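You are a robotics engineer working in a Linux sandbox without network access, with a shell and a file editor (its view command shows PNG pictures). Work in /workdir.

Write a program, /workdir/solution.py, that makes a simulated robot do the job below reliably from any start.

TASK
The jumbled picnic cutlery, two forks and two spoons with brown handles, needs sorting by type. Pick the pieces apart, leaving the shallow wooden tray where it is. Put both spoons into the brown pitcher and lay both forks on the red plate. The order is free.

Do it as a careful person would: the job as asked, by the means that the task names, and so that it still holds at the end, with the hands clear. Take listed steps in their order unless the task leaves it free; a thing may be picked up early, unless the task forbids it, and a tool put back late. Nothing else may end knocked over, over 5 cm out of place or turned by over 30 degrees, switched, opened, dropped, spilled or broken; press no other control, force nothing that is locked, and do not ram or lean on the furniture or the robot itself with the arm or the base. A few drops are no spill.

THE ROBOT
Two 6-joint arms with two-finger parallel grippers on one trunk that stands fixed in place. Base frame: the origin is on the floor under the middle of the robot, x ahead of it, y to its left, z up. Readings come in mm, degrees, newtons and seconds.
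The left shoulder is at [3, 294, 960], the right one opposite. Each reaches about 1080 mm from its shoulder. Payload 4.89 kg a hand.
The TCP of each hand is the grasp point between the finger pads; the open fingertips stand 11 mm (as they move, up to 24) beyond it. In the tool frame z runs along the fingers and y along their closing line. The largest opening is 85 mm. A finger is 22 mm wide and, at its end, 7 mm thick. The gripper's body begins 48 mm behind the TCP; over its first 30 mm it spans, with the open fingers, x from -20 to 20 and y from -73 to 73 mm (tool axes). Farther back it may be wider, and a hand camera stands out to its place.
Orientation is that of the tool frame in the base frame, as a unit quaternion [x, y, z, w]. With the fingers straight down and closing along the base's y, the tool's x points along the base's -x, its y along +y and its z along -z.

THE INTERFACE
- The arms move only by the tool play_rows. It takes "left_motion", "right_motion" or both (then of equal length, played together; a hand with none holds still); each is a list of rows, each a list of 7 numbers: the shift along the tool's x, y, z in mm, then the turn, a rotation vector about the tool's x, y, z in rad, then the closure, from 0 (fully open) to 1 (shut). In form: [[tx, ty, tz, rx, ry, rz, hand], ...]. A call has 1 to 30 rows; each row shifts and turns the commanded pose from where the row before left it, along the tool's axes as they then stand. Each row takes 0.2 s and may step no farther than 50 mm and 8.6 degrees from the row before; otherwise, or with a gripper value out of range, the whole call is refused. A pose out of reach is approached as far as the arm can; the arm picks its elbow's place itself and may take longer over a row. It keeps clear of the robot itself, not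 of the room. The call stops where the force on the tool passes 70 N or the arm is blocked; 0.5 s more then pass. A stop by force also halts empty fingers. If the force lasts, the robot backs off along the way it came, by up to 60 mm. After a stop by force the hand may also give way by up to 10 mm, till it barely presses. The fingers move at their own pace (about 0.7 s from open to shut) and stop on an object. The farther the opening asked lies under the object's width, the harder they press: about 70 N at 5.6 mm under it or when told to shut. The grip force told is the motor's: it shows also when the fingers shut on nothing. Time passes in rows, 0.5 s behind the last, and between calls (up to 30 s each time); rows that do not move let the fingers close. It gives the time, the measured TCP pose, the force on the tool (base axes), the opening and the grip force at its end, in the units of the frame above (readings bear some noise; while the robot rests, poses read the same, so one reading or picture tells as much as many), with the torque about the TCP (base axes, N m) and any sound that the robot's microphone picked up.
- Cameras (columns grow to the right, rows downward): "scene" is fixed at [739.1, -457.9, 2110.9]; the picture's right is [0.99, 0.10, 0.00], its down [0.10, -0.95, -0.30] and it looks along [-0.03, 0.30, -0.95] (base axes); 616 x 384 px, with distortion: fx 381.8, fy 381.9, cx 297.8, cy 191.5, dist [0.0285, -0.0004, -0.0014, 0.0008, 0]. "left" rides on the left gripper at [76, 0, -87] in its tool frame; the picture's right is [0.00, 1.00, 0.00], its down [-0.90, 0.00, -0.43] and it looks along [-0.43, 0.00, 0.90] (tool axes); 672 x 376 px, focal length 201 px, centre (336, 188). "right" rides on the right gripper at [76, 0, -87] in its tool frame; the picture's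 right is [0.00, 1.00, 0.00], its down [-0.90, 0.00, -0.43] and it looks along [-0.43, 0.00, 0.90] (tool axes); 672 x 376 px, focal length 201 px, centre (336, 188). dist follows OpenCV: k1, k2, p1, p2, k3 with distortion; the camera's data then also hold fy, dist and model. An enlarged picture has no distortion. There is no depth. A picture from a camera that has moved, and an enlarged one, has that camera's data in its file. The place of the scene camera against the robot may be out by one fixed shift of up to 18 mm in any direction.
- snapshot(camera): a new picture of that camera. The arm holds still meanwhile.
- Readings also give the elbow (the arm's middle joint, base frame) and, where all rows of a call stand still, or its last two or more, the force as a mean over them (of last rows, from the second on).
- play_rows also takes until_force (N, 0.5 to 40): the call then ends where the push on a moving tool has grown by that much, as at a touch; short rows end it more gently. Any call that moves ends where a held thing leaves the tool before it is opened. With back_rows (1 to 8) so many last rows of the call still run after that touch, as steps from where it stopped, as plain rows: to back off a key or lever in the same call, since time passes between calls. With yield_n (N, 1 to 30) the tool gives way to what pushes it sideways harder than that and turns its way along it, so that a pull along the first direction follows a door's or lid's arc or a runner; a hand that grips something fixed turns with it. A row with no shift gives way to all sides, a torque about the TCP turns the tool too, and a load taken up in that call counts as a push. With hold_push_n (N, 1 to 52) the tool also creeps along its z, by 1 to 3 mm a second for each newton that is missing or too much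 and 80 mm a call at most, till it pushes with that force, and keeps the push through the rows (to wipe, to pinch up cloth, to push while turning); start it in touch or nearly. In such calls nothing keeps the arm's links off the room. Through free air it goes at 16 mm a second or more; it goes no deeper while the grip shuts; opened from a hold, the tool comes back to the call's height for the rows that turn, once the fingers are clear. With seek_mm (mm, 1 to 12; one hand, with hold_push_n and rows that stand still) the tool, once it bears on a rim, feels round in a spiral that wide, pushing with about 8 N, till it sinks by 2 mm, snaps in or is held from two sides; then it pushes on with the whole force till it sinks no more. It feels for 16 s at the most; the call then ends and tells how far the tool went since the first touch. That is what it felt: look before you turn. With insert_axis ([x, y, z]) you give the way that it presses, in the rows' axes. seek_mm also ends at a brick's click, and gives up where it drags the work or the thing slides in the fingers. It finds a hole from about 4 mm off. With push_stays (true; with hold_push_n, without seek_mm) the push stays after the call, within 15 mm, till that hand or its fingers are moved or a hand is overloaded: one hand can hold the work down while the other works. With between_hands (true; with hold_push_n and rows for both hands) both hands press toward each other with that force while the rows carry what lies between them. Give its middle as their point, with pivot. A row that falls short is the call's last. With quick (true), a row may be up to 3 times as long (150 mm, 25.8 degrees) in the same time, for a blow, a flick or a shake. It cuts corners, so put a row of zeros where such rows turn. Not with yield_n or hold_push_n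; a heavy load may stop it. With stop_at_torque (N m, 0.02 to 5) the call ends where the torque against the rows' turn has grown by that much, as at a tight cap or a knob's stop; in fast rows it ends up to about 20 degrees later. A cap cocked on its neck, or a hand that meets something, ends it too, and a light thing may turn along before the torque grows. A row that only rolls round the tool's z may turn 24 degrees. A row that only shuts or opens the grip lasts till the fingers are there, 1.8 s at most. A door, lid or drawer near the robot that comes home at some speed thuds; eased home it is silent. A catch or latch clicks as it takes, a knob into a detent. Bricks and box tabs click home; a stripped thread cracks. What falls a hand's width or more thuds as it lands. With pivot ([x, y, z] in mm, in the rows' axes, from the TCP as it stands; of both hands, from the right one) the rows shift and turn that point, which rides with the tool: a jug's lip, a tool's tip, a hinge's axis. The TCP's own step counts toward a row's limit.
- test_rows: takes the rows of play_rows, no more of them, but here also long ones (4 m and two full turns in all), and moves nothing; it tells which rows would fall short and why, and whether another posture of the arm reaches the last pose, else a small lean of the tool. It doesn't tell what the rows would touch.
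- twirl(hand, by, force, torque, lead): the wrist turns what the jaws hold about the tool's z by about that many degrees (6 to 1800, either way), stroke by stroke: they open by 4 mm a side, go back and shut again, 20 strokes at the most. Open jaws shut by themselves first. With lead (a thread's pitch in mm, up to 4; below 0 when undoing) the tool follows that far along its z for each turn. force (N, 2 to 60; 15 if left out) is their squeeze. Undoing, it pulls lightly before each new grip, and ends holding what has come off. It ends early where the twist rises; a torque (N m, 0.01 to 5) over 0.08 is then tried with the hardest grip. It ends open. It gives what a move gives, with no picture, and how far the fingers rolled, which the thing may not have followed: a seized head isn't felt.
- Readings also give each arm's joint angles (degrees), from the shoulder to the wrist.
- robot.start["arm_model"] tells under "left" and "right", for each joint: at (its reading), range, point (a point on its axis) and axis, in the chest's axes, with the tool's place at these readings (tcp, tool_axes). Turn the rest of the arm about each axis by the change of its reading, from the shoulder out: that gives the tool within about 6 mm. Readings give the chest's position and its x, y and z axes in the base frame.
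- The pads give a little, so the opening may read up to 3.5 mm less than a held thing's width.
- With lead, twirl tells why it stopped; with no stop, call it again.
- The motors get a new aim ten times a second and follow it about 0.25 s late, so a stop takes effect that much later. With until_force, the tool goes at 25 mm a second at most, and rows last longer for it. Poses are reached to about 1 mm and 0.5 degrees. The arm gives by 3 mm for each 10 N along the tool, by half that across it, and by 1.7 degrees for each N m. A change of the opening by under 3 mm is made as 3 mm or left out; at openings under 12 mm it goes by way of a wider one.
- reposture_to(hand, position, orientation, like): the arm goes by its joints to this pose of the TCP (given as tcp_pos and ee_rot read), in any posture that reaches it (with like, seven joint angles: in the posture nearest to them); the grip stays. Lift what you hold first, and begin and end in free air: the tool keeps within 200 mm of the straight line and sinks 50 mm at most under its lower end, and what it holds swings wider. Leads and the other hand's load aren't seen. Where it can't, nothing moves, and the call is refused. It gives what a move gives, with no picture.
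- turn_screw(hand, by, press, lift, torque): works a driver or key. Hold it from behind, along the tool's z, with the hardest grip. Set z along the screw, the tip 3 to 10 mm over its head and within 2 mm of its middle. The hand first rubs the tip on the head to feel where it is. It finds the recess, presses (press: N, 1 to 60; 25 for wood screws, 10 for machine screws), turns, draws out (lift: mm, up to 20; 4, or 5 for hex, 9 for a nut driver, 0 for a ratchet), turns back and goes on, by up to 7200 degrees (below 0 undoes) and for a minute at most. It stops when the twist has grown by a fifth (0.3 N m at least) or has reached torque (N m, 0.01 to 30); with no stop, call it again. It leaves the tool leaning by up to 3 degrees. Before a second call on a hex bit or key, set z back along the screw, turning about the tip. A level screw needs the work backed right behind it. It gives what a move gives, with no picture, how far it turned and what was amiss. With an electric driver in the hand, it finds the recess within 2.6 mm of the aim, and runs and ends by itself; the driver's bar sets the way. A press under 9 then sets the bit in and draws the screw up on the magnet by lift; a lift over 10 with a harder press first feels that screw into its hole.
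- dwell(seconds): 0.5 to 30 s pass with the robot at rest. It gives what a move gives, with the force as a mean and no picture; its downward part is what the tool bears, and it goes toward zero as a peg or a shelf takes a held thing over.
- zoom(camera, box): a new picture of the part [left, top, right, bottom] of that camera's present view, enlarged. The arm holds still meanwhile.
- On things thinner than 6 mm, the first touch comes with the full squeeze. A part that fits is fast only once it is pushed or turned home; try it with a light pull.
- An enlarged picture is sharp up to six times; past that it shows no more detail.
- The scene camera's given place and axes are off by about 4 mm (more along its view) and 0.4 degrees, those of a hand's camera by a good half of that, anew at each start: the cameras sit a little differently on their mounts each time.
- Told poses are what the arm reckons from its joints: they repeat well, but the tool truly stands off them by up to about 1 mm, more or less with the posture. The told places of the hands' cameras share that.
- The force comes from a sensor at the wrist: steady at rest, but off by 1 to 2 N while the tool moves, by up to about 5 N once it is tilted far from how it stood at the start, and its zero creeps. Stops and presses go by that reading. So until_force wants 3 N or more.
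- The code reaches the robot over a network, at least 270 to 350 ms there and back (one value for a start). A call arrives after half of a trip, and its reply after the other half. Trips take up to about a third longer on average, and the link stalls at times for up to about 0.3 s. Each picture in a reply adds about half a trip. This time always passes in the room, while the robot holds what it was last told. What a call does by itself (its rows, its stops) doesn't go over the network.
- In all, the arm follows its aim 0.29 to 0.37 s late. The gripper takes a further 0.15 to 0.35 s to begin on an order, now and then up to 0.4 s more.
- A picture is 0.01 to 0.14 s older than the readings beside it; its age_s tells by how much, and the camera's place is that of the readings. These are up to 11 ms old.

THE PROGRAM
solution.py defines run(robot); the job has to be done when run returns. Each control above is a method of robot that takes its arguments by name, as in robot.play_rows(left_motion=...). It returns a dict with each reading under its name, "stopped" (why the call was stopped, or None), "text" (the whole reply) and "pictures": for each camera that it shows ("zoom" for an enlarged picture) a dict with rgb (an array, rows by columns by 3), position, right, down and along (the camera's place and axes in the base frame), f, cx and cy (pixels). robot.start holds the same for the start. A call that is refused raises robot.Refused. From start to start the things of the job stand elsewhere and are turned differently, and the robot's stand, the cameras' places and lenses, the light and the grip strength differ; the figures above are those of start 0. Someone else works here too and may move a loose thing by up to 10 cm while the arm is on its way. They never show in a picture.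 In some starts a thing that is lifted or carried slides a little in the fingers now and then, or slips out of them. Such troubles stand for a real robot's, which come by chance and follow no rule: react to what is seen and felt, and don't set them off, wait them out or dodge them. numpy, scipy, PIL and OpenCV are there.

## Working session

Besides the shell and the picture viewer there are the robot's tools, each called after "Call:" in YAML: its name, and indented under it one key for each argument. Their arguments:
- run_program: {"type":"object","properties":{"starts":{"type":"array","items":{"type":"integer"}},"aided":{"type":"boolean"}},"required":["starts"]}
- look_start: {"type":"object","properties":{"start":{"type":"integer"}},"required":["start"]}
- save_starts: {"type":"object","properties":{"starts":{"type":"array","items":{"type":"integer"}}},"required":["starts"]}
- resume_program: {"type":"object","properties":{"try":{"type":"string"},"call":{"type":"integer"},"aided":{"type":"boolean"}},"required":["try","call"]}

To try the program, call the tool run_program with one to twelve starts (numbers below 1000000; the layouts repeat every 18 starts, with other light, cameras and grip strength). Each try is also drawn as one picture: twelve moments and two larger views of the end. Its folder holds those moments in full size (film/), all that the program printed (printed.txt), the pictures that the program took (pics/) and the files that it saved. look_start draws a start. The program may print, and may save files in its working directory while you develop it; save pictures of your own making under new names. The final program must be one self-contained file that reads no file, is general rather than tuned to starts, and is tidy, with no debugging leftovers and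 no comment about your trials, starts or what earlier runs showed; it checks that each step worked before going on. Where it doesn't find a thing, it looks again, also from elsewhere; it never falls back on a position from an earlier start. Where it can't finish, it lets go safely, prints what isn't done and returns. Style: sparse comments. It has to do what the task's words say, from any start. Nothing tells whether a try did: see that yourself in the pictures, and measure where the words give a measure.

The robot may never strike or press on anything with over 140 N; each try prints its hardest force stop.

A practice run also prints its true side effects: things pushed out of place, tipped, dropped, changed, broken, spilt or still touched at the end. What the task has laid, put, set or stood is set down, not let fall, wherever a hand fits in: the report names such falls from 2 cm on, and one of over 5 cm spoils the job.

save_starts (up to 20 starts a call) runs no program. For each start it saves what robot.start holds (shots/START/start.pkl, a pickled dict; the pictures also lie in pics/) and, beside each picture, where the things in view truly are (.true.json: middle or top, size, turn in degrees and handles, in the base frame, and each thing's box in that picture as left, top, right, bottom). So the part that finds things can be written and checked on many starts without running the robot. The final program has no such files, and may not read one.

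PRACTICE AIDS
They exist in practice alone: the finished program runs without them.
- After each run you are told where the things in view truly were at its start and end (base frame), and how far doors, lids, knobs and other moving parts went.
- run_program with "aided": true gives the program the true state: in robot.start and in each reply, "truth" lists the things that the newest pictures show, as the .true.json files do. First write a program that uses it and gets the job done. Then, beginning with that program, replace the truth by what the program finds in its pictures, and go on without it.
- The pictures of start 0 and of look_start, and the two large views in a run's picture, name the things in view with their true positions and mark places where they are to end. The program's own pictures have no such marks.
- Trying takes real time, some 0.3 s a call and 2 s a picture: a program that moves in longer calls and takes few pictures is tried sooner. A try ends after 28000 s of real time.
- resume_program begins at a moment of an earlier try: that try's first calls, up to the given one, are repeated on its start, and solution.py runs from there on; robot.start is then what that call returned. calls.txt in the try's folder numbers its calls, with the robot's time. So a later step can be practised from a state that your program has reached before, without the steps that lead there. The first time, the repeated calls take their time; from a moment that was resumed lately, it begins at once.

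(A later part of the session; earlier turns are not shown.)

```bash
cd /workdir/dev && cat -n p3_task.py | sed -n 1,330p
```

```text
     1	
     2	
     3	# ---------------------------------------------------------------- what is known of the counter
     4	
     5	
     6	class Scene:
     7	    def __init__(self):
     8	        self.counter = 0.0
     9	        self.vessels = {}
    10	        self.pieces = []
    11	
    12	    def note_pieces(self, found, middle, half):
    13	        """The pieces found in a region replace those known there."""
    14	        elsewhere = [piece for piece in self.pieces if np.any(np.abs(piece.p - middle)[:2] > half)
    15	                     and not any(same_place(new, piece) for new in found)]
    16	        self.pieces = found + elsewhere
    17	
    18	    def others(self, piece):
    19	        return [other for other in self.pieces if other is not piece]
    20	
    21	    def outside_tray(self, points):
    22	        return beyond(*(np.abs(self.vessels["tray"].local(points)[:, :2]) - TRAY_HALF).T)
    23	
    24	    def gap_below(self, points):
    25	        """How far the points can sink until one meets the counter, the tray's floor or the plate."""
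    26	        ground = np.zeros(len(points))
    27	        if self.vessels:
    28	            ground = np.interp(plan_distance(points, self.vessels["plate"].p), *PLATE_PROFILE)
    29	            ground[self.outside_tray(points) < 0] = TRAY_FLOOR
    30	        return float((points[:, 2] - self.counter - ground).min())
    31	
    32	    def clearance(self, points, pieces):
    33	        """How far the points keep from the tray's walls, the pitcher and these pieces, or from under them."""
    34	        distances = [np.full(len(points), np.inf)]
    35	        if self.vessels:
    36	            tray, pitcher = self.vessels["tray"], self.vessels["pitcher"]
    37	            off_wall = np.abs(self.outside_tray(points) + TRAY_WALL / 2) - TRAY_WALL / 2
    38	            distances.append(beyond(off_wall, points[:, 2] - tray.p[2] - 2))
    39	            distances.append(beyond(plan_distance(points, pitcher.p) - PITCHER_BELLY, points[:, 2] - pitcher.p[2]))
    40	        for piece in pieces:
    41	            ahead, aside, _ = ((points - piece.p) @ turn(UP, piece.heading)).T
    42	            over_axis = points[:, 2] - piece.along(ahead)[:, 2]
    43	            for start, end, wide, high in sections(piece.kind):
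    44	                off_side = beyond(np.abs(ahead - (start + end) / 2) - (end - start) / 2, np.abs(aside) - wide)
    45	                distances.append(beyond(off_side, over_axis - high))
    46	        return float(np.min(distances))
    47	
    48	    def pitcher_gap(self, points):
    49	        """How far the points keep from the pitcher's wall, inside it or out."""
    50	        pitcher = self.vessels["pitcher"]
    51	        radii = plan_distance(points, pitcher.p)
    52	        return float(beyond(np.maximum(PITCHER_NECK - radii, radii - PITCHER_BELLY), points[:, 2] - pitcher.p[2]).min())
    53	
    54	    def room(self, points):
    55	        return min(self.gap_below(points), self.clearance(points, self.pieces))
    56	
    57	    def is_covered(self, piece):
    58	        """Whether another piece lies across this one."""
    59	        reach = np.linspace(-HALF_LENGTH, HALF_LENGTH, 40)
    60	        for other in self.others(piece):
    61	            mine, theirs = piece.along(reach)[:, None], other.along(reach)[None]
    62	            close = plan_distance(mine, theirs) < 8
    63	            if close.any() and (theirs - mine)[..., 2][close].mean() > 1:
    64	                return True
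    65	        return False
    66	
    67	    def lies_on_plate(self, piece):
    68	        ends = piece.along(np.array([-HALF_LENGTH, HALF_LENGTH]))
    69	        within = plan_distance(ends, self.vessels["plate"].p).max() < PLATE_RADIUS - 6
    70	        return within and piece.p[2] < self.counter + 30
    71	
    72	    def laid_forks(self):
    73	        return [piece for piece in self.pieces
    74	                if piece.kind == "fork" and piece.score > 0.65 and self.lies_on_plate(piece)]
    75	
    76	
    77	# ---------------------------------------------------------------- the job
    78	
    79	# Lean and the camera's side (0 toward the head) make a style; along lists the places on the handle to try.
    80	Style = namedtuple("Style", "lean side along")
    81	Grasp = namedtuple("Grasp", "arm style p R opening room cost")
    82	
    83	GOALS = {"spoon": "pitcher", "fork": "plate"}
    84	END_STYLES = [Style(lean, 0, (-68, -76, -60)) for lean in (45, 39)]
    85	MIDDLE_STYLES = [Style(lean, side, (-28, -18, -40, -54, -68, -80))
    86	                 for lean, side in ((25, 0), (38, 0), (12, 0), (-12, 180), (-24, 180), (0, 0), (-12, 0), (-24, 0),
    87	                                    (12, 180), (25, 180))]
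    88	PITCHER_SPOTS = ((6, 16), (8, -28), (8, 28), (24, -14), (24, 14), (0, 0))
    89	LOOKOUT_SHIFTS = ((0, 0, 0), (60, 110, 0), (-40, -110, 30))
    90	HOVER = 25.0
    91	ROUNDS = 40
    92	
    93	
    94	class Job:
    95	    def __init__(self, robot):
    96	        self.robot = robot
    97	        self.arms = [Arm(robot, "left"), Arm(robot, "right")]
    98	        self.busy = list(self.arms)
    99	        self.scene = Scene()
   100	        self.surveys = self.searches = self.setbacks = 0
   101	        self.needs_survey = True
   102	        self.spoons_lifted = self.spoons_inside = 0
   103	        self.chance = np.random.default_rng(0)
   104	
   105	    # ------------------------------------------------------------ moving
   106	
   107	    def travel(self, arm, p, R):
   108	        """Goes up as far as needed, over, and down."""
   109	        turning = arm.turning(p, R)
   110	        for level in min(arm.p[2], p[2]) + np.arange(0, 450, 20):
   111	            start, end = (np.r_[point[:2], max(point[2], level)] for point in (arm.p, p))
   112	            course = list(zip(np.linspace(start, end, len(turning)), turning))
   113	            if all(self.scene.room(arm.body(*pose)) > 25 for pose in course):
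   114	                arm.follow([*course, (p, R)])
   115	                return
   116	        raise Trouble("there is no free way")
   117	
   118	    def park(self, arm):
   119	        self.travel(arm, np.array([450.0, 480 * arm.outward, 1300]), tool(180, -20))
   120	        self.busy.remove(arm)
   121	
   122	    def work_with(self, arm):
   123	        for other in [other for other in self.busy if other is not arm]:
   124	            self.park(other)
   125	        self.busy = [arm]
   126	        if not arm.load:
   127	            arm.opening = FULL_OPENING
   128	
   129	    def nearest_arms(self, point):
   130	        return sorted(self.arms, key=lambda arm: plan_distance(arm.shoulder, point) - 250 * (self.busy == [arm]))
   131	
   132	    def arms_for(self, kind):
   133	        goal = self.scene.vessels[GOALS[kind]]
   134	        return sorted(self.arms, key=lambda arm: plan_distance(arm.shoulder, goal.p))
   135	
   136	    def back_off(self):
   137	        for arm in self.busy:
   138	            arm.load, load = None, arm.load
   139	            arm.play(np.zeros((3, 6)))
   140	            if load and arm.width > HELD_WIDTHS[0]:
   141	                arm.load = load
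   142	            if self.scene.room(arm.body(arm.p, arm.R)) < 50:
   143	                arm.shift(60 * UP, stride=15)
   144	
   145	    # ------------------------------------------------------------ looking
   146	
   147	    def survey(self):
   148	        """Finds the tray, the plate and the pitcher from high up, each time from another place."""
   149	        shift = LOOKOUT_SHIFTS[self.surveys % len(LOOKOUT_SHIFTS)]
   150	        self.surveys += 1
   151	        order = self.busy + [arm for arm in self.arms if arm not in self.busy]
   152	        self.busy = list(order)
   153	        for arm in order:
   154	            arm.opening = 0 if arm.load else FULL_OPENING
   155	            self.travel(arm, np.add([650.0, 200 * arm.outward, 1330], shift), tool(180 - 10 * arm.outward, -28))
   156	        views = [arm.look_around() for arm in self.arms]
   157	        middle, half = np.array([870.0, 0, 900]), (350, 550)
   158	        middle[2] = busiest_level(views, middle, half)
   159	        found = {kind: find_vessel(kind, views, middle, half, np.arange(-35, 10, 7)) for kind in GOALS.values()}
   160	        if not all(found.values()):
   161	            raise Trouble("the pitcher or the plate is not to be seen")
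   162	        middle[2] = np.mean([vessel.p[2] - RIM_HEIGHT[kind] for kind, vessel in found.items()])
   163	        found["tray"] = find_vessel("tray", views, middle, half)
   164	        if not found["tray"]:
   165	            raise Trouble("the tray is not to be seen")
   166	        self.scene.counter, self.scene.vessels = middle[2], found
   167	        self.needs_survey = False
   168	
   169	    def refind(self, kind, views):
   170	        """Finds a vessel again, and returns how far it is from where it was."""
   171	        old = self.scene.vessels[kind]
   172	        new = find_vessel(kind, views, np.r_[old.p[:2], self.scene.counter], (125, 125))
   173	        if new is None:
   174	            self.needs_survey = True
   175	            raise Trouble(f"the {kind} is not where it was")
   176	        self.scene.vessels[kind] = new
   177	        return plan_distance(new.p, old.p)
   178	
   179	    def viewpoints(self, point, distances, slants, aim, spread):
   180	        """An arm and its poses for seeing the point from above, aim degrees off the fingers' direction."""
   181	        for slant, distance, arm, swing in product(slants, distances, self.nearest_arms(point), (28, -28)):
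   182	            heading = arm.bearing(point) + swing * arm.outward
   183	            R = tool(heading, slant + aim)
   184	            p = point - distance * tool(heading, slant)[:, 2] - R @ arm.camera_place()
   185	            places = [p + aside * R[:, 1] for aside in spread]
   186	            if all(arm.reaches(p, R) and self.scene.room(arm.body(p, R, FULL_OPENING)) > 25 for p in places):
   187	                return arm, places, R
   188	        raise Trouble("there is no place to look from")
   189	
   190	    def inspect(self, kind):
   191	        """Looks at the tray or the plate from two places, and notes the pieces on and beside it."""
   192	        middle = self.scene.vessels[kind].p
   193	        arm, places, R = self.viewpoints(middle, (330, 400), (20, 30, 40), 12, (-50, 50))
   194	        self.work_with(arm)
   195	        views = []
   196	        for p in places:
   197	            self.travel(arm, p, R)
   198	            views.append(arm.look_at(rings(middle, [185])[0]))
   199	        if self.refind(kind, views) > 40:
   200	            raise Trouble(f"the {kind} has been moved")
   201	        middle, half = np.r_[middle[:2], self.scene.counter + 20], (150, 150)
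   202	        self.scene.note_pieces(find_pieces(views, middle, half), middle, half)
   203	
   204	    def count_spoons(self):
   205	        pitcher = self.scene.vessels["pitcher"]
   206	        arm, (p,), R = self.viewpoints(pitcher.p, (230,), (5, 10, 15), 36, (0,))
   207	        self.work_with(arm)
   208	        self.travel(arm, p, R)
   209	        view = arm.look_at(rings(pitcher.p, [110])[0])
   210	        if self.refind("pitcher", [view]) > 25:
   211	            raise Trouble("the pitcher has been moved")
   212	        self.spoons_inside = min(count_handles(view, self.scene.vessels["pitcher"]), self.spoons_lifted)
   213	
   214	    def search(self):
   215	        """Goes over the whole counter round the vessels for pieces."""
   216	        self.searches += 1
   217	        self.survey()
   218	        places = np.array([vessel.p for vessel in self.scene.vessels.values()])
   219	        low, high = places.min(0) - 80, places.max(0) + 80
   220	        xs, ys = (np.linspace(a, b, int((b - a) / 260) + 2) for a, b in zip(low[:2], high[:2]))
   221	        for middle in lattice(xs, ys, [self.scene.counter + 16]):
   222	            views = [arm.look_at(rings(middle, [230])[0]) for arm in self.arms]
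   223	            found = [piece for piece in find_pieces(views, middle, (135, 135))
   224	                     if not any(same_place(known, piece) for known in self.scene.pieces)]
   225	            self.scene.pieces += found
   226	
   227	    # ------------------------------------------------------------ planning
   228	
   229	    def grasp_in_style(self, arm, piece, style):
   230	        """The grip on the handle that leaves the fingers the most room, with a liking for deep, wide grips."""
   231	        R = tool(piece.heading + style.side, style.lean)
   232	        corner = R @ [-11 * np.sign(style.lean), 0, finger_reach(25)]
   233	        others, options = self.scene.others(piece), []
   234	        for opening, aside in ((30, 0), (26, 0), (26, 2), (26, -2), (23, 0), (23, 1.5), (23, -1.5)):
   235	            hand = hand_points(opening) @ R.T
   236	            for (rank, along), depth in product(enumerate(style.along), (9, 6.5, 4.5, 3)):
   237	                p = piece.along(along) - depth * UP + aside * R[:, 1] - corner
   238	                if depth > 4.5 and self.scene.gap_below(p + hand) < 1:
   239	                    continue
   240	                room = self.scene.clearance(p + hand, others)
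   241	                cost = 0.25 * rank + 0.08 * (30 - opening) + 0.2 * abs(aside) + 0.25 * max(7 - depth, 0) - 0.02 * depth
   242	                cost += (depth < 4) - min(room, 3.5) + self.chance.uniform(0, 0.3 * self.setbacks)
   243	                options.append(Grasp(arm, style, p, R, opening, room, cost))
   244	        return min(options, key=lambda grasp: grasp.cost)
   245	
   246	    def choose_grasp(self, piece):
   247	        """A grasp from which the piece can go to its place, else one from which it can be laid better."""
   248	        direct = END_STYLES if piece.kind == "spoon" else MIDDLE_STYLES
   249	        for styles, to_goal in ((direct, True), (MIDDLE_STYLES, False)):
   250	            for arm, style in product(self.arms_for(piece.kind), styles):
   251	                R = tool(piece.heading + style.side, style.lean)
   252	                if not arm.reaches(piece.along(style.along[0]), R, rises=(0, 110)):
   253	                    continue
   254	                grasp = self.grasp_in_style(arm, piece, style)
   255	                load = piece.seen_from(grasp.p, grasp.R)
   256	                poses = self.goal_poses(arm, load) if to_goal else self.tray_poses(arm, load, piece)
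   257	                if grasp.room > 0.5 and next(poses, None):
   258	                    return grasp
   259	        return None
   260	
   261	    def goal_poses(self, arm, load):
   262	        return self.pitcher_poses(arm, load) if load.kind == "spoon" else self.plate_poses(arm, load)
   263	
   264	    def pitcher_poses(self, arm, load):
   265	        """Courses of tool poses from over the pitcher's mouth to where the held spoon stands on its floor.
   266	
   267	        The spoon goes in aslant where the arm would not reach otherwise.
   268	        """
   269	        pitcher, tip = self.scene.vessels["pitcher"], load.along(HALF_LENGTH)
   270	        droop = np.degrees(np.arctan2(load.R[0, 0], load.R[2, 0]))
   271	
   272	        def pose(spot, slant, swing=0, rise=0.0, extra=0.0):
   273	            heading = arm.bearing(pitcher.p) + swing * arm.outward
   274	            R = tool(heading + 180, -droop - slant - extra * max(rise - 30, 0) / (PITCHER_DEPTH - 30))
   275	            offset = [spot[0] + 1.2 * slant, spot[1], rise - PITCHER_DEPTH]
   276	            return pitcher.p + turn(UP, heading) @ offset - R @ tip, R
   277	
   278	        options, hand = [], hand_points(30)
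   279	        spots = np.roll(PITCHER_SPOTS, -self.spoons_inside - self.setbacks, axis=0)
   280	        for (rank, spot), slant in product(enumerate(spots), range(-15, 22, 6)):
   281	            p, R = pose(spot, slant)
   282	            gap = self.scene.pitcher_gap(p + hand @ R.T)
   283	            if gap > 4:
   284	                options.append((2 * rank + 0.2 * abs(slant) - min(gap, 10), tuple(spot), slant))
   285	        for (_, spot, slant), extra, swing in product(sorted(options)[:12], (0, 8, 16, 24), (7, 20, -6)):
   286	            course = [pose(spot, slant, swing, rise, extra) for rise in (PITCHER_DEPTH + HOVER, 110, 30, 0)]
   287	            if all(arm.reaches(p, R) for p, R in course):
   288	                yield course
   289	
   290	    def resting_poses(self, arm, load, places, pieces):
   291	        """Tool poses at which the held piece lies free at these places (middle, heading)."""
   292	        points = np.vstack([hand_points(30), piece_points(load)])
   293	        for middle, heading in places:
   294	            R = turn(UP, heading) @ load.R.T
   295	            p = middle - R @ load.p
   296	            p = p - self.scene.gap_below(p + points @ R.T) * UP
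   297	            if self.scene.clearance(p + points @ R.T, pieces) > 5 and arm.reaches(p, R, rises=(0, 70)):
   298	                yield p, R
   299	
   300	    def plate_poses(self, arm, load):
   301	        plate = self.scene.vessels["plate"]
   302	        headings = [fork.heading for fork in self.scene.laid_forks()]
   303	        headings += [arm.bearing(plate.p) + swing * arm.outward for swing in (25, 45, -25, 0, 205, 180, 155)]
   304	        places = ((plate.p + aside * arm.outward * toward(heading + 90), heading)
   305	                  for heading, aside in product(headings, (22, -22, 34, -34, 0, 46, -46)))
   306	        return self.resting_poses(arm, load, places, self.scene.pieces)
   307	
   308	    def tray_poses(self, arm, load, piece=None):
   309	        """Places in the tray, those first from which the arm nearest to its goal takes the piece most easily."""
   310	        tray, taker = self.scene.vessels["tray"], self.arms_for(load.kind)[0]
   311	        easiest = taker.bearing(tray.p) + 30 * taker.outward
   312	        headings = sorted(tray.heading + np.arange(0, 360, 10), key=lambda heading: abs(wrapped(heading - easiest)))
   313	        places = ((tray.p + tray.R @ [ahead, aside, 0], heading)
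   314	                  for heading, aside, ahead in product(headings, (0, 25, -25, 50, -50), (0, 25, -25)))
   315	        return self.resting_poses(arm, load, places, self.scene.others(piece))
   316	
   317	    # ------------------------------------------------------------ handling
   318	
   319	    def measure(self, piece, views):
   320	        """The piece as close views show it, with its neighbours and the tray brought up to date."""
   321	        give = [8, 8, 8, 10, 6, 6]
   322	        seen = best_first(fit(replace(piece, kind=kind), views, give) for kind in HEAD_HALF_WIDTH)[0]
   323	        self.scene.pieces.remove(piece)
   324	        if seen.kind != piece.kind or min(seen.score, rating(seen, views[-1:])) < 0.55:
   325	            raise Trouble(f"the {piece.kind} is not where it was")
   326	        self.scene.pieces = [seen] + [fit(other, views, [2, 2, 2, 2, 1, 1], (2, 1.5, 1)) for other in self.scene.pieces]
   327	        if self.scene.outside_tray(seen.p[None])[0] < 0:
   328	            tray = fit(self.scene.vessels["tray"], views, [3, 3, 1, 0, 0, 0.5], (2.5, 1.5, 1, 0.7))
   329	            self.scene.vessels["tray"], self.scene.counter = tray, tray.p[2] - RIM_HEIGHT["tray"]
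   330	        return seen
```

```bash
cd /workdir/dev && cat -n p3_task.py | sed -n 331,700p
```

```text
   331	
   332	    def pick(self, piece, grasp):
   333	        arm = grasp.arm
   334	        self.work_with(arm)
   335	        sides = (grasp.p + 100 * UP + aside * grasp.R[:, 1] for aside in (50, -50, 0))
   336	        sides = sorted(sides, key=lambda p: -min(self.scene.room(arm.body(p, grasp.R, FULL_OPENING)), 40))
   337	        self.travel(arm, next((p for p in sides if arm.reaches(p, grasp.R)), sides[-1]), grasp.R)
   338	        surroundings = np.vstack(piece_solids(piece, margin=25))
   339	        views = [arm.look_at(surroundings)]
   340	        if fit(piece, views, [5, 5, 2, 10, 3, 4]).score < 0.5:
   341	            self.scene.pieces.remove(piece)
   342	            raise Trouble(f"the {piece.kind} is not where it was")
   343	        arm.open_to(grasp.opening)
   344	        self.travel(arm, grasp.p + (HOVER + 5) * UP, grasp.R)
   345	        piece = self.measure(piece, [*views, arm.look_at(surroundings)])
   346	        grasp = self.grasp_in_style(arm, piece, grasp.style)
   347	        if grasp.room < -0.5:
   348	            raise Trouble(f"there is no room for the fingers beside the {piece.kind}")
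   349	        arm.opening = grasp.opening
   350	        arm.follow([(grasp.p + (HOVER - 5) * UP, grasp.R)] * 3)
   351	        if arm.follow([(grasp.p, grasp.R)], stride=3, until_force=4):
   352	            if arm.p[2] > grasp.p[2] + 5:
   353	                raise Trouble(f"the fingers met something beside the {piece.kind}")
   354	            arm.shift(UP)
   355	        arm.open_to(0)
   356	        if not HELD_WIDTHS[0] < arm.width < HELD_WIDTHS[1]:
   357	            arm.open_to(max(grasp.opening, arm.width + 8))
   358	            raise Trouble(f"the fingers did not close on the {piece.kind}'s handle")
   359	        self.scene.pieces.remove(piece)
   360	        self.spoons_lifted += piece.kind == "spoon"
   361	        arm.take(piece)
   362	        arm.shift(70 * UP, stride=15)
   363	
   364	    def drag(self, piece):
   365	        """Slides a piece that is hemmed in toward more room, with the shut fingertips on its handle."""
   366	        others = self.scene.others(piece)
   367	        shifts = (25 * toward(piece.heading + angle) for angle in range(0, 360, 45))
   368	        shift = max(shifts, key=lambda shift: self.scene.clearance(piece_points(piece) + shift, others)
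   369	                    + self.scene.clearance(piece_solids(piece, margin=12)[0] + shift, others))
   370	        for lean, side, arm in product((20, 35, 0, -20), (0, 180), self.nearest_arms(piece.p)):
   371	            R = tool(piece.heading + side, lean)
   372	            p = piece.along(-35) + HANDLE_HALF_HEIGHT * UP - R @ [-11 * np.sign(lean), 0, finger_reach(0)]
   373	            if arm.reaches(p, R, rises=(0, 60)) and self.scene.clearance(arm.body(p, R, 0), others) > 0:
   374	                self.work_with(arm)
   375	                arm.open_to(0)
   376	                self.travel(arm, p + HOVER * UP, R)
   377	                if arm.shift(-(HOVER + 6) * UP, stride=3, until_force=3):
   378	                    arm.shift(shift, stride=3, hold_push_n=5)
   379	                arm.shift(60 * UP, stride=15)
   380	                return
   381	        raise Trouble(f"the {piece.kind} is out of reach")
   382	
   383	    def let_go(self, arm):
   384	        arm.load = None
   385	        arm.open_to(29, pause=3)
   386	
   387	    def put_in_pitcher(self, arm):
   388	        (p, R), *_ = next(self.pitcher_poses(arm, arm.load))
   389	        self.travel(arm, p - 130 * toward(heading_of(R[:, 2])), R)
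   390	        arm.check_load()
   391	        self.refind("pitcher", [arm.look_around()])
   392	        course = next(self.pitcher_poses(arm, arm.load), None)
   393	        if course is None:
   394	            raise Trouble("the spoon can't be brought into the pitcher as it is held")
   395	        entry, upper, lower, (p, R) = course
   396	        arm.follow([entry])
   397	        blocked = (arm.follow([upper], stride=8, until_force=3)
   398	                   or self.refind("pitcher", [arm.look_around()]) > 12
   399	                   or arm.follow([lower], stride=8, until_force=3))
   400	        touched = blocked or arm.follow([(p - 15 * UP, R)], stride=2.5, until_force=3)
   401	        if blocked or not touched or arm.p[2] > p[2] + 14:
   402	            arm.follow([pose for pose in (lower, upper) if pose[0][2] > arm.p[2]] + [entry], stride=15)
   403	            raise Trouble("the spoon did not reach the pitcher's floor")
   404	        self.let_go(arm)
   405	        arm.shift(40 * UP - 25 * R[:, 2], stride=10)
   406	        arm.shift(60 * UP - 60 * R[:, 2])
   407	
   408	    def set_down(self, arm, p, R):
   409	        """Lowers the held piece until it touches, which has to be about where it is meant to."""
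   410	        arm.follow([(p + HOVER * UP, R)], stride=8, until_force=3)
   411	        touched = arm.p[2] > p[2] + HOVER + 5 or arm.follow([(p - 15 * UP, R)], stride=2.5, until_force=3)
   412	        if not touched or arm.p[2] > p[2] + 9:
   413	            raise Trouble(f"the {arm.load.kind} did not come to rest")
   414	
   415	    def lay_on_plate(self, arm):
   416	        for _ in range(4):
   417	            p, R = next(self.plate_poses(arm, arm.load), (None, None))
   418	            if p is None:
   419	                break
   420	            self.travel(arm, p + 70 * UP, R)
   421	            arm.check_load()
   422	            had_forks = self.scene.laid_forks()
   423	            moved = self.refind("plate", [arm.look_around()])
   424	            if moved > 12 and had_forks:
   425	                self.inspect("plate")
   426	            p, R = next(self.plate_poses(arm, arm.load), (None, None))
   427	            if moved < 12 and p is not None and plan_distance(p, arm.p) < 25 and angle_between(R, arm.R) < 15:
   428	                arm.follow([(p + 60 * UP, R)])
   429	                self.set_down(arm, p, R)
   430	                if self.refind("plate", [arm.look_around()]) > 15:
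   431	                    raise Trouble("the plate has been moved")
   432	                self.let_go(arm)
   433	                arm.shift(60 * UP, stride=15)
   434	                return
   435	        raise Trouble("there is no place for the fork on the plate")
   436	
   437	    def lay_in_tray(self, arm):
   438	        p, R = next(self.tray_poses(arm, arm.load), (None, None))
   439	        if p is None:
   440	            raise Trouble(f"there is no place for the {arm.load.kind} in the tray")
   441	        self.travel(arm, p + 60 * UP, R)
   442	        self.set_down(arm, p, R)
   443	        self.let_go(arm)
   444	        arm.shift(60 * UP, stride=15)
   445	
   446	    def deliver(self, arm):
   447	        self.work_with(arm)
   448	        arm.check_load()
   449	        if self.setbacks > 6 or not next(self.goal_poses(arm, arm.load), None):
   450	            self.lay_in_tray(arm)
   451	        elif arm.load.kind == "spoon":
   452	            self.put_in_pitcher(arm)
   453	            self.count_spoons()
   454	        else:
   455	            self.lay_on_plate(arm)
   456	            self.inspect("plate")
   457	        self.setbacks = 0
   458	
   459	    # ------------------------------------------------------------ sorting
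   460	
   461	    def lacking(self):
   462	        return {"spoon": 2 - self.spoons_inside, "fork": 2 - len(self.scene.laid_forks())}
   463	
   464	    def loose_pieces(self):
   465	        """Pieces that are not in their place, the uppermost first."""
   466	        laid, lacking = self.scene.laid_forks(), self.lacking()
   467	        loose = [piece for piece in self.scene.pieces
   468	                 if piece not in laid and (lacking[piece.kind] > 0 or piece.score > 0.85)]
   469	        return sorted(loose, key=lambda piece: (piece.score < 0.7, self.scene.is_covered(piece),
   470	                                                piece.kind == "fork", -piece.score))
   471	
   472	    def step(self):
   473	        """Does the next thing, and returns whether there may be more to do."""
   474	        if self.needs_survey:
   475	            self.survey()
   476	        for arm in self.arms:
   477	            if arm.load:
   478	                self.deliver(arm)
   479	                return True
   480	        self.inspect("tray")
   481	        if not self.loose_pieces() and max(self.lacking().values()) > 0:
   482	            self.count_spoons()
   483	            self.inspect("plate")
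   484	            if not self.loose_pieces() and max(self.lacking().values()) > 0 and self.searches < 6:
   485	                self.search()
   486	                if not self.loose_pieces():
   487	                    return True
   488	        loose = self.loose_pieces()
   489	        for piece in loose:
   490	            grasp = None if piece is not loose[0] and self.scene.is_covered(piece) else self.choose_grasp(piece)
   491	            if grasp:
   492	                self.pick(piece, grasp)
   493	                return True
   494	        if loose:
   495	            self.drag(loose[0])
   496	        return bool(loose)
   497	
   498	    def put_down(self, arm):
   499	        """Gets rid of a held piece: in the tray if it can, else on what lies below."""
   500	        try:
   501	            self.work_with(arm)
   502	            self.lay_in_tray(arm)
   503	        except (Trouble, self.robot.Refused):
   504	            arm.shift(-(self.scene.gap_below(arm.body(arm.p, arm.R)) + 15) * UP, stride=4, until_force=3)
   505	            self.let_go(arm)
   506	            arm.shift(80 * UP, stride=15)
   507	
   508	    def attempt(self, action, *arguments):
   509	        try:
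   510	            return action(*arguments)
   511	        except (Trouble, self.robot.Refused) as trouble:
   512	            print(f"Setback: {trouble}.")
   513	            self.setbacks += 1
   514	            if action != self.back_off:
   515	                self.attempt(self.back_off)
   516	            return True
   517	
   518	    def sort(self):
   519	        for _ in range(ROUNDS):
   520	            if not self.attempt(self.step):
   521	                break
   522	        for arm in self.arms:
   523	            if arm.load:
   524	                self.attempt(self.put_down, arm)
   525	        for arm in list(self.busy):
   526	            self.attempt(self.park, arm)
   527	        lacking = self.lacking()
   528	        for kind, place in (("spoon", "in the pitcher"), ("fork", "on the plate")):
   529	            if lacking[kind] > 0:
   530	                print(f"Not done: {lacking[kind]} of the two {kind}s not seen {place}.")
   531	        if max(lacking.values()) <= 0:
   532	            print("Both spoons are in the pitcher and both forks lie on the plate.")
   533	
   534	
   535	def run(robot):
   536	    Job(robot).sort()
```

```bash
cd /workdir/dev && cat harness.py s_trace.py vl.py off.py t14.py t22.py t32.py; ls ../runs
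```

```text
# ======== development harness ========
import pickle, time as _time, traceback as _tb
_OUT = open('out.txt', 'w'); _LOG = []; _STATE = dict(depth=0, truth=None, tag='', time=0)
np.set_printoptions(suppress=True, precision=1, linewidth=200)
def say(*a): print('  '*_STATE['depth'] + ' '.join(map(str, a)), file=_OUT, flush=True)
def _s(x):
    if isinstance(x, Thing):
        s = '%s%s h%.1f p%.1f r%.0f s%.2f' % (x.kind, np.round(x.p, 1), x.heading, -np.degrees(np.arcsin(np.clip(x.R[2, 0], -1, 1))), np.degrees(np.arcsin(np.clip(x.R[2, 1], -1, 1))), x.score)
        T = [t for t in _STATE['truth'] or [] if x.kind in t['name'] and x.kind in ('spoon', 'fork', 'plate') and np.linalg.norm(x.p) > 400]
        if T: s += ' err%s' % np.round(min((x.p - t['centre'] for t in T), key=np.linalg.norm))
        return s
    if isinstance(x, Arm): return x.side
    if isinstance(x, Grasp): return 'Grasp(%s lean%s side%s p%s open%s room%.1f)' % (x.arm.side, x.style.lean, x.style.side, np.round(x.p), x.opening, x.room)
    if isinstance(x, View): return 'V'
    if isinstance(x, (list, tuple)): return '[' + '; '.join(map(_s, x)) + ']'
    if isinstance(x, np.ndarray): return str(np.round(x)) if x.ndim == 1 else 'M'
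    if isinstance(x, float): return '%.1f' % x
    return str(x)
def _wrap(owner, name, post=None):
    f = owner[name] if isinstance(owner, dict) else getattr(owner, name)
    def g(*a, **k):
        shown = a if isinstance(owner, dict) else a[1:]
        if post is None: say('>', name, *map(_s, shown), 't=%.0f' % _STATE['time'])
        _STATE['depth'] += post is None; old = _STATE['tag']
        if post is None: _STATE['tag'] = name
        try: r = f(*a, **k)
        except Exception as e:
            say('!!', name, repr(e)); raise
        finally: _STATE['depth'] -= post is None; _STATE['tag'] = old
        if post: say('=', name, post(a, r))
        return r
    if isinstance(owner, dict): owner[name] = g
    else: setattr(owner, name, g)
for n in 'survey inspect count_spoons search pick drag put_in_pitcher lay_on_plate lay_in_tray put_down back_off park'.split(): _wrap(Job, n)
_wrap(Job, 'measure', lambda a, r: _s(r) + ' last %s counter %.1f' % (np.round(100*support(r, a[2][-1:])), a[0].scene.counter))
_wrap(Job, 'choose_grasp', lambda a, r: _s(r))
_wrap(Job, 'let_go', lambda a, r: '')
_wrap(Arm, 'check_load', lambda a, r: '%s %s droop %.1f s%.2f w%s' % (a[0].side, np.round(a[0].load.p, 1), np.degrees(np.arctan2(a[0].load.R[0, 0], a[0].load.R[2, 0])), a[0].load.score, a[0].width))
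_wrap(globals(), 'find_vessel', lambda a, r: a[0] + ' ' + _s(r))
_wrap(globals(), 'find_pieces', lambda a, r: _s(r))
_wrap(globals(), 'find_leaning', lambda a, r: _s(r))
_follow = Arm.follow
def follow(self, poses, stride=45.0, **o):
    try: r = _follow(self, poses, stride, **o)
    except Trouble as e:
        say('!! follow', self.side, 'to', _s(poses[-1][0]), 'at', _s(self.p), 'q', _s(self.joints), e, '|', _STATE.get('stopped')); raise
    if o and (r or stride < 4): say('~ follow', o, r, 'off', np.round(self.p - poses[-1][0], 1), 'F', _STATE['rep'][self.side + '_force'])
    return r
Arm.follow = follow
_view_of = Arm.view_of
def view_of(self, picture, hide_load=True):
    v = _view_of(self, picture, hide_load)
    _LOG.append(dict(tag=_STATE['tag'], side=self.side, cam={k: picture[k] for k in ('rgb', 'position', 'right', 'down', 'along', 'f', 'cx', 'cy')}, fixed=v.position, clear=np.packbits(v.clear > .5), truth=_STATE['truth'], p=self.p, R=self.R, width=self.width, load=self.load and (self.load.kind, self.load.p, self.load.R), errors=list(self.mount_errors)))
    say('# pic', len(_LOG) - 1, 'call', _STATE['calls'])
    return v
Arm.view_of = view_of
class _Robot:
    def __init__(s, r): s.r = r; s.start = r.start; s.Refused = r.Refused; _STATE['calls'] = 0
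    def __getattr__(s, n):
        def f(**k):
            rep = getattr(s.r, n)(**k); _STATE['calls'] += 1; _STATE['rep'] = rep
            if rep.get('pictures'): _STATE['truth'] = rep.get('truth')
            _STATE['time'] = rep.get('time', _STATE['time']); _STATE['stopped'] = rep.get('stopped')
            if rep.get('stopped') and 'until_force' not in k: say('STOPPED', rep['stopped'])
            if 'sound' in str(list(rep)) : say('SOUND', {k: v for k, v in rep.items() if 'sound' in k})
            return rep
        return f
def run(robot):
    try: (scenario if 'scenario' in globals() else lambda r: Job(r).sort())(_Robot(robot))
    except Exception: say(_tb.format_exc()); raise
    finally:
        say('END t=%.0f cpu=%.0f' % (_STATE['time'], _time.process_time()))
        for e in _LOG: e['cam']['rgb'] = cv2.imencode('.png', np.asarray(e['cam']['rgb'], np.uint8))[1]
        for i in range(0, len(_LOG), 50): pickle.dump(_LOG[i:i+50], open('log%02d.pkl' % (i//50), 'wb'))
def scenario(robot):
    exec(open('/workdir/dev/off.py').read().split("def world")[0].replace("from prog import *", "").replace("shots/", "/workdir/shots/"), globals())
    job = Job(Fake(15)); job.robot = robot
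    for arm in job.arms: arm.robot = robot
    arm = job.arms[0]; arm.opening = 29; job.busy = [arm]
    arm.play(np.zeros((1, 6)))
    job.scene.counter = 881.3
    job.scene.vessels = dict(pitcher=Thing('pitcher', np.array([997.7, 245.9, 1066.3]), np.eye(3)), plate=Thing('plate', np.array([739, -235, 899.]), np.eye(3)), tray=Thing('tray', np.array([807.3, 41.7, 909.3]), turn(UP, -5)))
    def pitcher():
        robot.snapshot(camera='scene')
        return [t['centre'] for t in _STATE['truth'] if 'pitcher' in t['name']]
    play = arm.play
    def slow(rows, **o):
        for i in range(0, len(rows), 4):
            r = play(rows[i:i+4], **o); F = _STATE['rep']['left_force']
            say('row', i, arm.p, 'z', np.round(arm.R[:, 2]*100), 'x', np.round(arm.R[:, 0]*100), 'q', arm.joints, F, 'room %.0f' % job.scene.room(arm.body(arm.p, arm.R)), pitcher())
        return r
    arm.play = slow
    R = arm.R; say(arm.p, pitcher())
    arm.shift(40 * UP - 25 * R[:, 2], stride=10)
    arm.shift(60 * UP - 60 * R[:, 2])
    job.attempt(job.count_spoons)
import sys, pickle, glob, time, re; sys.path.insert(0,'dev')
from prog import *
import prog
from util import save
np.set_printoptions(suppress=True, precision=2, linewidth=200)
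def load(d):
    L=[e for f in sorted(glob.glob('runs/'+d+'/log*.pkl')) for e in pickle.load(open(f,'rb'))]
    for e in L:
        if e['cam']['rgb'].ndim<3: e['cam']['rgb']=cv2.imdecode(e['cam']['rgb'],1)
    return L
def tries(*pats): return [d[5:] for p in pats for d in sorted(glob.glob('runs/'+p)) if glob.glob(d+'/log*.pkl')]
def view(e):
    v=View(e['cam']); v.position=e['fixed']; v.clear=np.unpackbits(e['clear']).reshape(v.clear.shape).astype(np.float32); return v
def true(e, kind):
    out=[]
    for t in e['truth'] or []:
        if kind not in t['name']: continue
        p=np.array(t['centre']); R=turn(UP,t['yaw'])
        if kind in('spoon','fork'): R=R@turn([0,1,0],t['tilt'])
        if kind=='pitcher': p=p-32*toward(t['yaw']); p[2]=t['foot_top_z'][0]+185
        if kind=='plate': p[2]=t['foot_top_z'][0]+18
        out.append(Thing(kind,p,R))
    return out
def draw(v, things=(), sc=1.0, mask=True):
    im=v.rgb.copy()
    if mask: im[...,2]+=70*(1-v.clear)
    im=cv2.resize(np.clip(im,0,255),None,fx=sc,fy=sc,interpolation=cv2.INTER_AREA if sc<1 else cv2.INTER_CUBIC)
    for t in things:
        for u in v.project(silhouette(t,v)[0])*sc: cv2.rectangle(im,tuple(u.astype(int)),tuple(u.astype(int)+(sc>1)),(0,255,0) if t.kind!='fork' else (0,255,255),-1)
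    return im
def mont(f, ims, cols):
    h=max(i.shape[0] for i in ims); w=max(i.shape[1] for i in ims)
    W=np.zeros((h*((len(ims)+cols-1)//cols),w*cols,3))
    for k,i in enumerate(ims): W[k//cols*h:k//cols*h+i.shape[0],k%cols*w:k%cols*w+i.shape[1]]=i
    save(f,W)
def pitch(t): return -np.degrees(np.arcsin(t.R[2,0]))
def droop_of(t): return np.degrees(np.arctan2(t.R[0,0],t.R[2,0]))
def true_load(e):
    k,p0,R0=e['load']; best=None
    for t in e['truth'] or []:
        if k not in t['name']: continue
        p=(np.array(t['centre'])-e['p'])@e['R']
        if np.linalg.norm(p)>120 or abs(p[1])>5: continue
        for d in np.arange(0,180,0.25):
            R=turn([0,1,0],d-90)@turn([1,0,0],180); W=e['R']@R
            tilt=np.degrees(np.arccos(np.clip(W[2,2],-1,1)))
            miss=np.linalg.norm(np.cross(np.array([-4,0,19])-p,R[:,0]))
            c=abs(tilt-t['tilt'])+0.1*miss
            if best is None or c<best[0]: best=(c,Thing(k,p,R))
    return best and best[0]<2.5 and best[1]
import sys,pickle,json,time,glob; sys.path.insert(0,'dev')
from prog import *
np.set_printoptions(suppress=True, precision=1, linewidth=200)
class Fake:
    Refused=RuntimeError
    def __init__(s,i): s.start=pickle.load(open(f'shots/{i}/start.pkl','rb'))
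def world(i):
    job=Job(Fake(i)); T={}
    for f in glob.glob(f'shots/{i}/pics/*.true.json')+glob.glob(f'shots/{i}/*.true.json'):
        d=json.load(open(f)); d=d if isinstance(d,list) else d.get('things',d)
        for t in d:
            if 'centre' in t: T[(t['name'],tuple(t['centre']))]=t
    T=list(T.values()); sc=job.scene
    for t in T:
        p=np.array(t['centre'],float)
        if t['name'] in('spoon','fork'): sc.pieces.append(Thing(t['name'],p,turn(UP,t['yaw'])@turn([0,1,0],t['tilt']),.9))
        if 'pitcher' in t['name']: p=p-32*toward(t['yaw']); z=t['foot_top_z'][0]; p[2]=z+185; sc.vessels['pitcher']=Thing('pitcher',p,np.eye(3)); sc.counter=z
        if 'plate' in t['name']: p[2]=t['foot_top_z'][0]+18; sc.vessels['plate']=Thing('plate',p,np.eye(3))
    fk=[p for p in sc.pieces if p.kind=='fork']
    sc.vessels['tray']=Thing('tray',np.r_[(fk[0].p+fk[1].p)[:2]/2,z+28],fk[0].R)
    return job
exec(open('dev/off.py').read())
for i in range(18):
    job=world(i); sc=job.scene; t0=time.time(); out=[i,sc.vessels['tray'].p]
    for k,a in (('tray',((330,400),(20,30,40),12,(-50,50))),('plate',((330,400),(20,30,40),12,(-50,50))),('pitcher',((230,),(5,10,15),36,(0,)))):
        for b in (job.arms if k=='tray' else job.arms[:1]):
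            job.busy=[b]
            try: arm,ps,R=job.viewpoints(sc.vessels[k].p,*a); out.append('%s%s%.0f'%(k[:2],arm.side[0],np.degrees(np.arcsin(R[2,0]))))
            except Trouble: out.append(k+' NONE')
    while sc.pieces:
        p=job.loose_pieces()[0]; g=job.choose_grasp(p)
        if g:
            l=p.seen_from(g.p,g.R); ok=next(job.goal_poses(g.arm,l),None)
            out.append('| %s %s L%d s%.0f z%.1f o%d r%.1f %s'%(p.kind[0],g.arm.side[0],g.style.lean,p.local(g.p+g.R@[-11,0,23.6])[0],(g.p+g.R@[-11,0,23.6]-p.along(p.local(g.p)[0]))[2],g.opening,g.room,'' if ok else 'RELAY'))
        else: out.append('| NONE')
        sc.pieces.remove(p)
    print(*out,'%.1fs'%(time.time()-t0))
exec(open('dev/off.py').read())
# feasibility against droop
def held(droop,along):
    R=turn([0,1,0],-(90-droop))@turn([1,0,0],180)
    c=np.array([-3,0,18.])
    return Thing('spoon',c-along*R[:,0],R)
print(held(41,-62).p, held(41,-62).R)
for i in (0,2,17,18):
    job=world(min(i,17)); job.scene.vessels['pitcher'].p[0]+=80*(i==18); arm=job.arms[0]; P=job.scene.vessels['pitcher'].p
    for along in (-72,-62,-52,-42):
        out=[]
        for droop in range(11,72,6):
            r=next(job.pitcher_poses(arm,held(droop,along)),None); r=r and r[-1]
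            out.append('%d:%s'%(droop,'  -   ' if r is None else '%+3d/%2d'%(round(np.degrees(np.arccos(-r[1][2,2]))-droop),job.scene.pitcher_gap(r[0]+hand_points(30)@r[1].T))))
        print(i,along,*out)
exec(open('dev/vl.py').read())
ims=[]
for d in tries(*sys.argv[1:]):
    for i,e in enumerate(load(d)):
        if e['tag'] not in('count_spoons','look_into_pitcher'): continue
        v=view(e); P=true(e,'pitcher')[0]; P=find_vessel('pitcher',[v],P.p-185*UP,(125,125)) or P
        t0=time.time(); S=find_leaning(v,P); T=[t for t in true(e,'spoon') if plan_distance(t.p,P.p)<80]
        print(d,i,len(T),len(S),'%.1fs'%(time.time()-t0),*['%.2f %s %.0f'%(s.score,(s.p-t.p).round(),wrapped(s.heading-t.heading)) for s in S for t in [min(T or S,key=lambda t:np.linalg.norm(t.p-s.p))]])
        v.rgb=(v.rgb/255)**0.6*255; im=draw(v,S,1,mask=False); u=v.project(P.p).astype(int); im=im[max(u[1]-150,0):u[1]+150,max(u[0]-150,0):u[0]+150]; ims.append(cv2.resize(im,(240,240)))
mont('tmp.png',ims[:30],5 if len(ims)<16 else 6)
002_start0
003_start4
004_start4
005_start0
005_start1
005_start14
005_start15
005_start16
005_start17
005_start2
005_start3
005_start5
005_start6
005_start7
005_start8
006_start0
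006_start17
007_start1
007_start11
007_start14
007_start15
007_start16
007_start2
007_start3
007_start6
007_start7
007_start9
008_start2
009_start0
010_start0
010_start1
010_start11
010_start13
010_start14
010_start15
010_start16
010_start17
010_start4
010_start6
010_start7
010_start9
011_start15
```

```bash
cd /workdir && grep -v '# pic' runs/010_start15/out.txt | head -120; ls runs/010_start15 runs/010_start4
```

```text
> survey t=0
  = find_vessel pitcher pitcher[ 996.2  249.9 1063.1] h-0.0 p0.0 r-0 s0.97
  = find_vessel plate plate[ 741.6 -235.2  898.5] h-0.0 p-0.0 r0 s0.98 err[ 3. -0.  6.]
  = find_vessel tray tray[810.   40.9 907.3] h-5.0 p-0.0 r-0 s0.78
> inspect tray t=5
  > park right t=5
  = find_vessel tray tray[808.2  41.8 907.3] h-5.1 p-0.0 r0 s0.92
  = find_pieces [spoon[804.9   6.8 906.9] h20.4 p3.4 r4 s0.90 err[-0.  1. -1.]; fork[810.7  76.8 896.6] h-5.0 p0.8 r1 s0.82 err[-0.  1. -0.]; fork[804.8   7.1 896.1] h-4.9 p0.7 r-1 s0.74 err[ 1.  1. -1.]; spoon[811.2  76.3 906.8] h19.3 p4.0 r1 s0.66 err[ 0.  1. -1.]]
= choose_grasp Grasp(left lean45 side0 p[733. -20. 926.] open23 room3.9)
> pick spoon[804.9   6.8 906.9] h20.4 p3.4 r4 s0.90 err[-0.  1. -1.] Grasp(left lean45 side0 p[733. -20. 926.] open23 room3.9) t=20
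  = measure spoon[805.6   6.7 909.1] h20.1 p5.1 r1 s0.73 err[1. 1. 1.] last [98. 99. 93. 60.] counter 881.4
  ~ follow {'until_force': 4} False off [-0.3  0.2 -0.8] F [-1.4, -2.7, -1.8]
= check_load left [38.9 -0.4 62.9] droop 40.2 s0.86 w18.0
> put_in_pitcher left t=38
  = check_load left [40.3 -0.2 58.1] droop 42.6 s0.83 w18.0
  = find_vessel pitcher pitcher[ 989.1  248.3 1066.4] h-0.0 p0.0 r-0 s0.98
  = find_vessel pitcher pitcher[ 987.7  247.3 1066.4] h0.0 p-0.0 r-0 s0.98
  ~ follow {'until_force': 3} True off [ 0.  -0.4 23.9] F [-1.2, -1.2, 0.2]
  = let_go 
  !! follow left to [ 972.  265. 1235.] at [ 989.  265. 1159.] q [ 1. 63.  1. 92. 89. -2.] the left arm did not get where it was sent | None
  !! put_in_pitcher Trouble('the left arm did not get where it was sent')
> back_off t=73
> inspect tray t=75
  = find_vessel tray tray[807.2  41.7 909.4] h-5.0 p-0.0 r-0 s0.92
  = find_pieces [fork[804.2   6.8 895. ] h-4.6 p-0.8 r-1 s0.92 err[ 0.  1. -2.]; fork[810.7  76.9 896.3] h-5.0 p0.6 r-0 s0.77 err[-0.  1. -1.]; spoon[811.2  76.4 906.2] h19.3 p3.8 r1 s0.73 err[ 0.  1. -2.]]
= choose_grasp Grasp(left lean45 side0 p[731.  48. 929.] open30 room4.1)
> pick spoon[811.2  76.4 906.2] h19.3 p3.8 r1 s0.73 err[ 0.  1. -2.] Grasp(left lean45 side0 p[731.  48. 929.] open30 room4.1) t=85
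  = measure spoon[811.2  76.1 908.2] h19.4 p4.7 r3 s0.71 err[0. 1. 0.] last [97. 98. 92. 54.] counter 881.3
  ~ follow {'until_force': 4} False off [-0.  -0.4 -0.6] F [-1.3, -2.2, -2.0]
= check_load left [40.2  0.1 59.8] droop 51.5 s0.76 w18.0
> put_in_pitcher left t=102
  = check_load left [39.1  0.3 60.9] droop 45.5 s0.85 w18.0
  = find_vessel pitcher pitcher[ 990.7  247.9 1066.3] h0.0 p0.0 r0 s0.98
  ~ follow {'until_force': 3} True off [-2.1  0.   8.5] F [-1.2, -1.8, -1.4]
  !! put_in_pitcher Trouble("the spoon did not reach the pitcher's floor")
> back_off t=124
  !! follow left to [ 986.  233. 1317.] at [ 985.  234. 1301.] q [  3.  56.   4. 106.  90.  -0.] the left arm did not get where it was sent | None
  !! back_off Trouble('the left arm did not get where it was sent')
= check_load left [39.1  0.3 63. ] droop 42.7 s0.90 w18.0
> put_in_pitcher left t=129
  = check_load left [41.4  0.1 57.2] droop 51.7 s0.77 w18.0
  = find_vessel pitcher pitcher[ 994.1  247.2 1066.3] h-0.0 p0.0 r0 s0.97
  ~ follow {'until_force': 3} True off [-3.4  1.2 24.3] F [-1.7, -2.1, -1.8]
  !! put_in_pitcher Trouble("the spoon did not reach the pitcher's floor")
> back_off t=143
= check_load left [38.6 -0.2 64. ] droop 46.8 s0.80 w18.0
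> put_in_pitcher left t=148
  = check_load left [39.7 -0.3 67.4] droop 39.5 s0.73 w18.0
  = find_vessel pitcher pitcher[ 999.3  246.5 1066.3] h-0.0 p0.0 r-0 s0.98
  = find_vessel pitcher pitcher[ 997.7  245.9 1066.3] h0.0 p-0.0 r-0 s0.98
  ~ follow {'until_force': 3} True off [ 0.4 -0.7 24.7] F [-1.6, -1.6, -0.5]
  = let_go 
> count_spoons t=173
  = find_vessel pitcher pitcher[1065.1  236.1 1066.3] h0.0 p-0.0 r-0 s0.99
  !! count_spoons Trouble('the pitcher has been moved')
> back_off t=181
> inspect tray t=183
  = find_vessel tray tray[807.3  41.7 909.3] h-5.0 p-0.0 r0 s0.92
  = find_pieces [fork[810.5  77.1 895.6] h-5.1 p-0.1 r1 s0.91 err[-0.  1. -1.]; fork[804.3   7.1 894.9] h-4.7 p-0.9 r0 s0.90 err[ 0.  1. -2.]]
= choose_grasp Grasp(right lean25 side0 p[771.  81. 917.] open30 room27.8)
> pick fork[810.5  77.1 895.6] h-5.1 p-0.1 r1 s0.91 err[-0.  1. -1.] Grasp(right lean25 side0 p[771.  81. 917.] open30 room27.8) t=189
  > park left t=189
  !! measure Trouble('the fork is not where it was')
  !! pick Trouble('the fork is not where it was')
> back_off t=216
> inspect tray t=220
  = find_vessel tray tray[807.6  40.9 909.3] h-4.9 p-0.0 r0 s0.87
  = find_pieces [fork[819.5 105.6 896. ] h-3.2 p-0.5 r0 s0.87 err[-0.  1. -1.]; fork[804.8   6.2 893.4] h-4.6 p-1.7 r-0 s0.83 err[ 1.  0. -4.]; fork[855.3 111.8 898. ] h-179.8 p3.5 r-2 s0.62 err[35.  7.  1.]]
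= choose_grasp Grasp(right lean25 side0 p[740. 110. 917.] open23 room4.4)
> pick fork[819.5 105.6 896. ] h-3.2 p-0.5 r0 s0.87 err[-0.  1. -1.] Grasp(right lean25 side0 p[740. 110. 917.] open23 room4.4) t=225
  = measure fork[819.9 106.5 894.9] h-3.9 p-1.0 r-0 s0.91 err[-0.  1. -2.] last [93. 98. 98. 92.] counter 881.3
  ~ follow {'until_force': 4} True off [ 0.3 -0.1  4. ] F [-0.9, -1.2, 2.6]
= check_load right [61.7 -0.3 55. ] droop 68.1 s0.99 w18.0
> lay_on_plate right t=243
  = check_load right [61.7  0.1 52.2] droop 67.3 s1.02 w18.0
  = find_vessel plate plate[ 739.1 -234.6  899.3] h0.0 p-0.0 r-0 s0.99 err[0. 0. 7.]
  ~ follow {'until_force': 3} True off [-0.3 -0.2 17.8] F [-0.8, -1.1, 2.5]
  = find_vessel plate plate[ 739.3 -234.   899.3] h-0.0 p0.0 r-0 s0.99 err[0. 2. 7.]
  = let_go 
> inspect plate t=261
  = find_vessel plate plate[ 738.9 -234.4  899.3] h0.0 p-0.0 r-0 s0.99 err[-0.  2.  7.]
  = find_pieces [fork[ 736.6 -256.2  901.8] h-9.5 p-0.8 r-3 s0.89 err[-0. -0. -1.]; fork[ 739.7 -250.2  897.2] h-18.0 p-2.5 r-8 s0.62 err[ 3.  6. -6.]; spoon[ 610.3 -224.1  908.9] h82.0 p10.7 r-11 s0.58 err[-452. -459.  -57.]]
> inspect tray t=266
  = find_vessel tray tray[807.4  40.9 909.3] h-4.9 p-0.0 r0 s0.87
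  = find_pieces [fork[804.5   6.4 893.6] h-4.6 p-1.5 r-2 s0.85 err[ 0.  0. -3.]]
= choose_grasp Grasp(right lean25 side0 p[777.   9. 915.] open30 room26.4)
> pick fork[804.5   6.4 893.6] h-4.6 p-1.5 r-2 s0.85 err[ 0.  0. -3.] Grasp(right lean25 side0 p[777.   9. 915.] open30 room26.4) t=273
  = measure fork[803.8   6.7 894.8] h-5.0 p-1.5 r-1 s0.91 err[-0.  1. -2.] last [92. 99. 94. 97.] counter 881.3
  ~ follow {'until_force': 4} True off [ 0.  -0.3  2.9] F [-0.5, -0.9, 2.2]
= check_load right [15.9 -0.6 33.6] droop 66.6 s0.99 w18.0
> lay_on_plate right t=292
  = check_load right [16.5 -0.2 32.1] droop 64.8 s1.03 w18.0
  = find_vessel plate plate[ 739.1 -234.3  899.3] h-0.0 p0.0 r0 s0.98 err[0. 2. 7.]
  ~ follow {'until_force': 3} True off [-0.1 -0.2 14.9] F [-0.5, -1.0, 1.6]
  = find_vessel plate plate[ 739.4 -234.4  899.3] h-0.0 p-0.0 r0 s0.99 err[0. 2. 7.]
  = let_go 
> inspect plate t=308
  = find_vessel plate plate[ 738.4 -234.5  899.3] h0.0 p-0.0 r-0 s0.99 err[-1.  2.  7.]
  = find_pieces [fork[ 736.4 -256.2  902.3] h-9.7 p-0.6 r-3 s0.90 err[-1. -0. -1.]; fork[ 744.  -201.4  903.2] h-9.7 p-0.4 r4 s0.89 err[-1.  1. -1.]]
> inspect tray t=314
  = find_vessel tray tray[807.5  41.  909.3] h-4.9 p-0.0 r0 s0.87
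  = find_pieces []
> count_spoons t=321
  > park right t=321
  = find_vessel pitcher pitcher[1067.1  236.3 1066.3] h0.0 p-0.0 r-0 s0.98
  = count_handles 2
> inspect plate t=344
  = find_vessel plate plate[ 739.1 -233.2  899.3] h0.0 p-0.0 r-0 s0.99 err[0. 3. 7.]
  = find_pieces [fork[ 737.1 -255.3  902.6] h-10.0 p0.1 r-4 s0.92 err[ 0.  1. -0.]; fork[ 744.6 -200.4  904.6] h-9.9 p0.8 r3 s0.89 err[-0.  2.  1.]; fork[ 740.2 -248.8  896.5] h-17.6 p-3.0 r-8 s0.63 err[ 3.  7. -7.]; spoon[ 610.  -223.8  906. ] h82.3 p10.9 r-23 s0.56 err[-452. -459.  -60.]]
> park left t=351
END t=363 cpu=16
runs/010_start15:
calls.txt
film.png
out.txt
printed.txt
solution.py

runs/010_start4:
calls.txt
film.png
log.pkl
out.txt
printed.txt
solution.py
```

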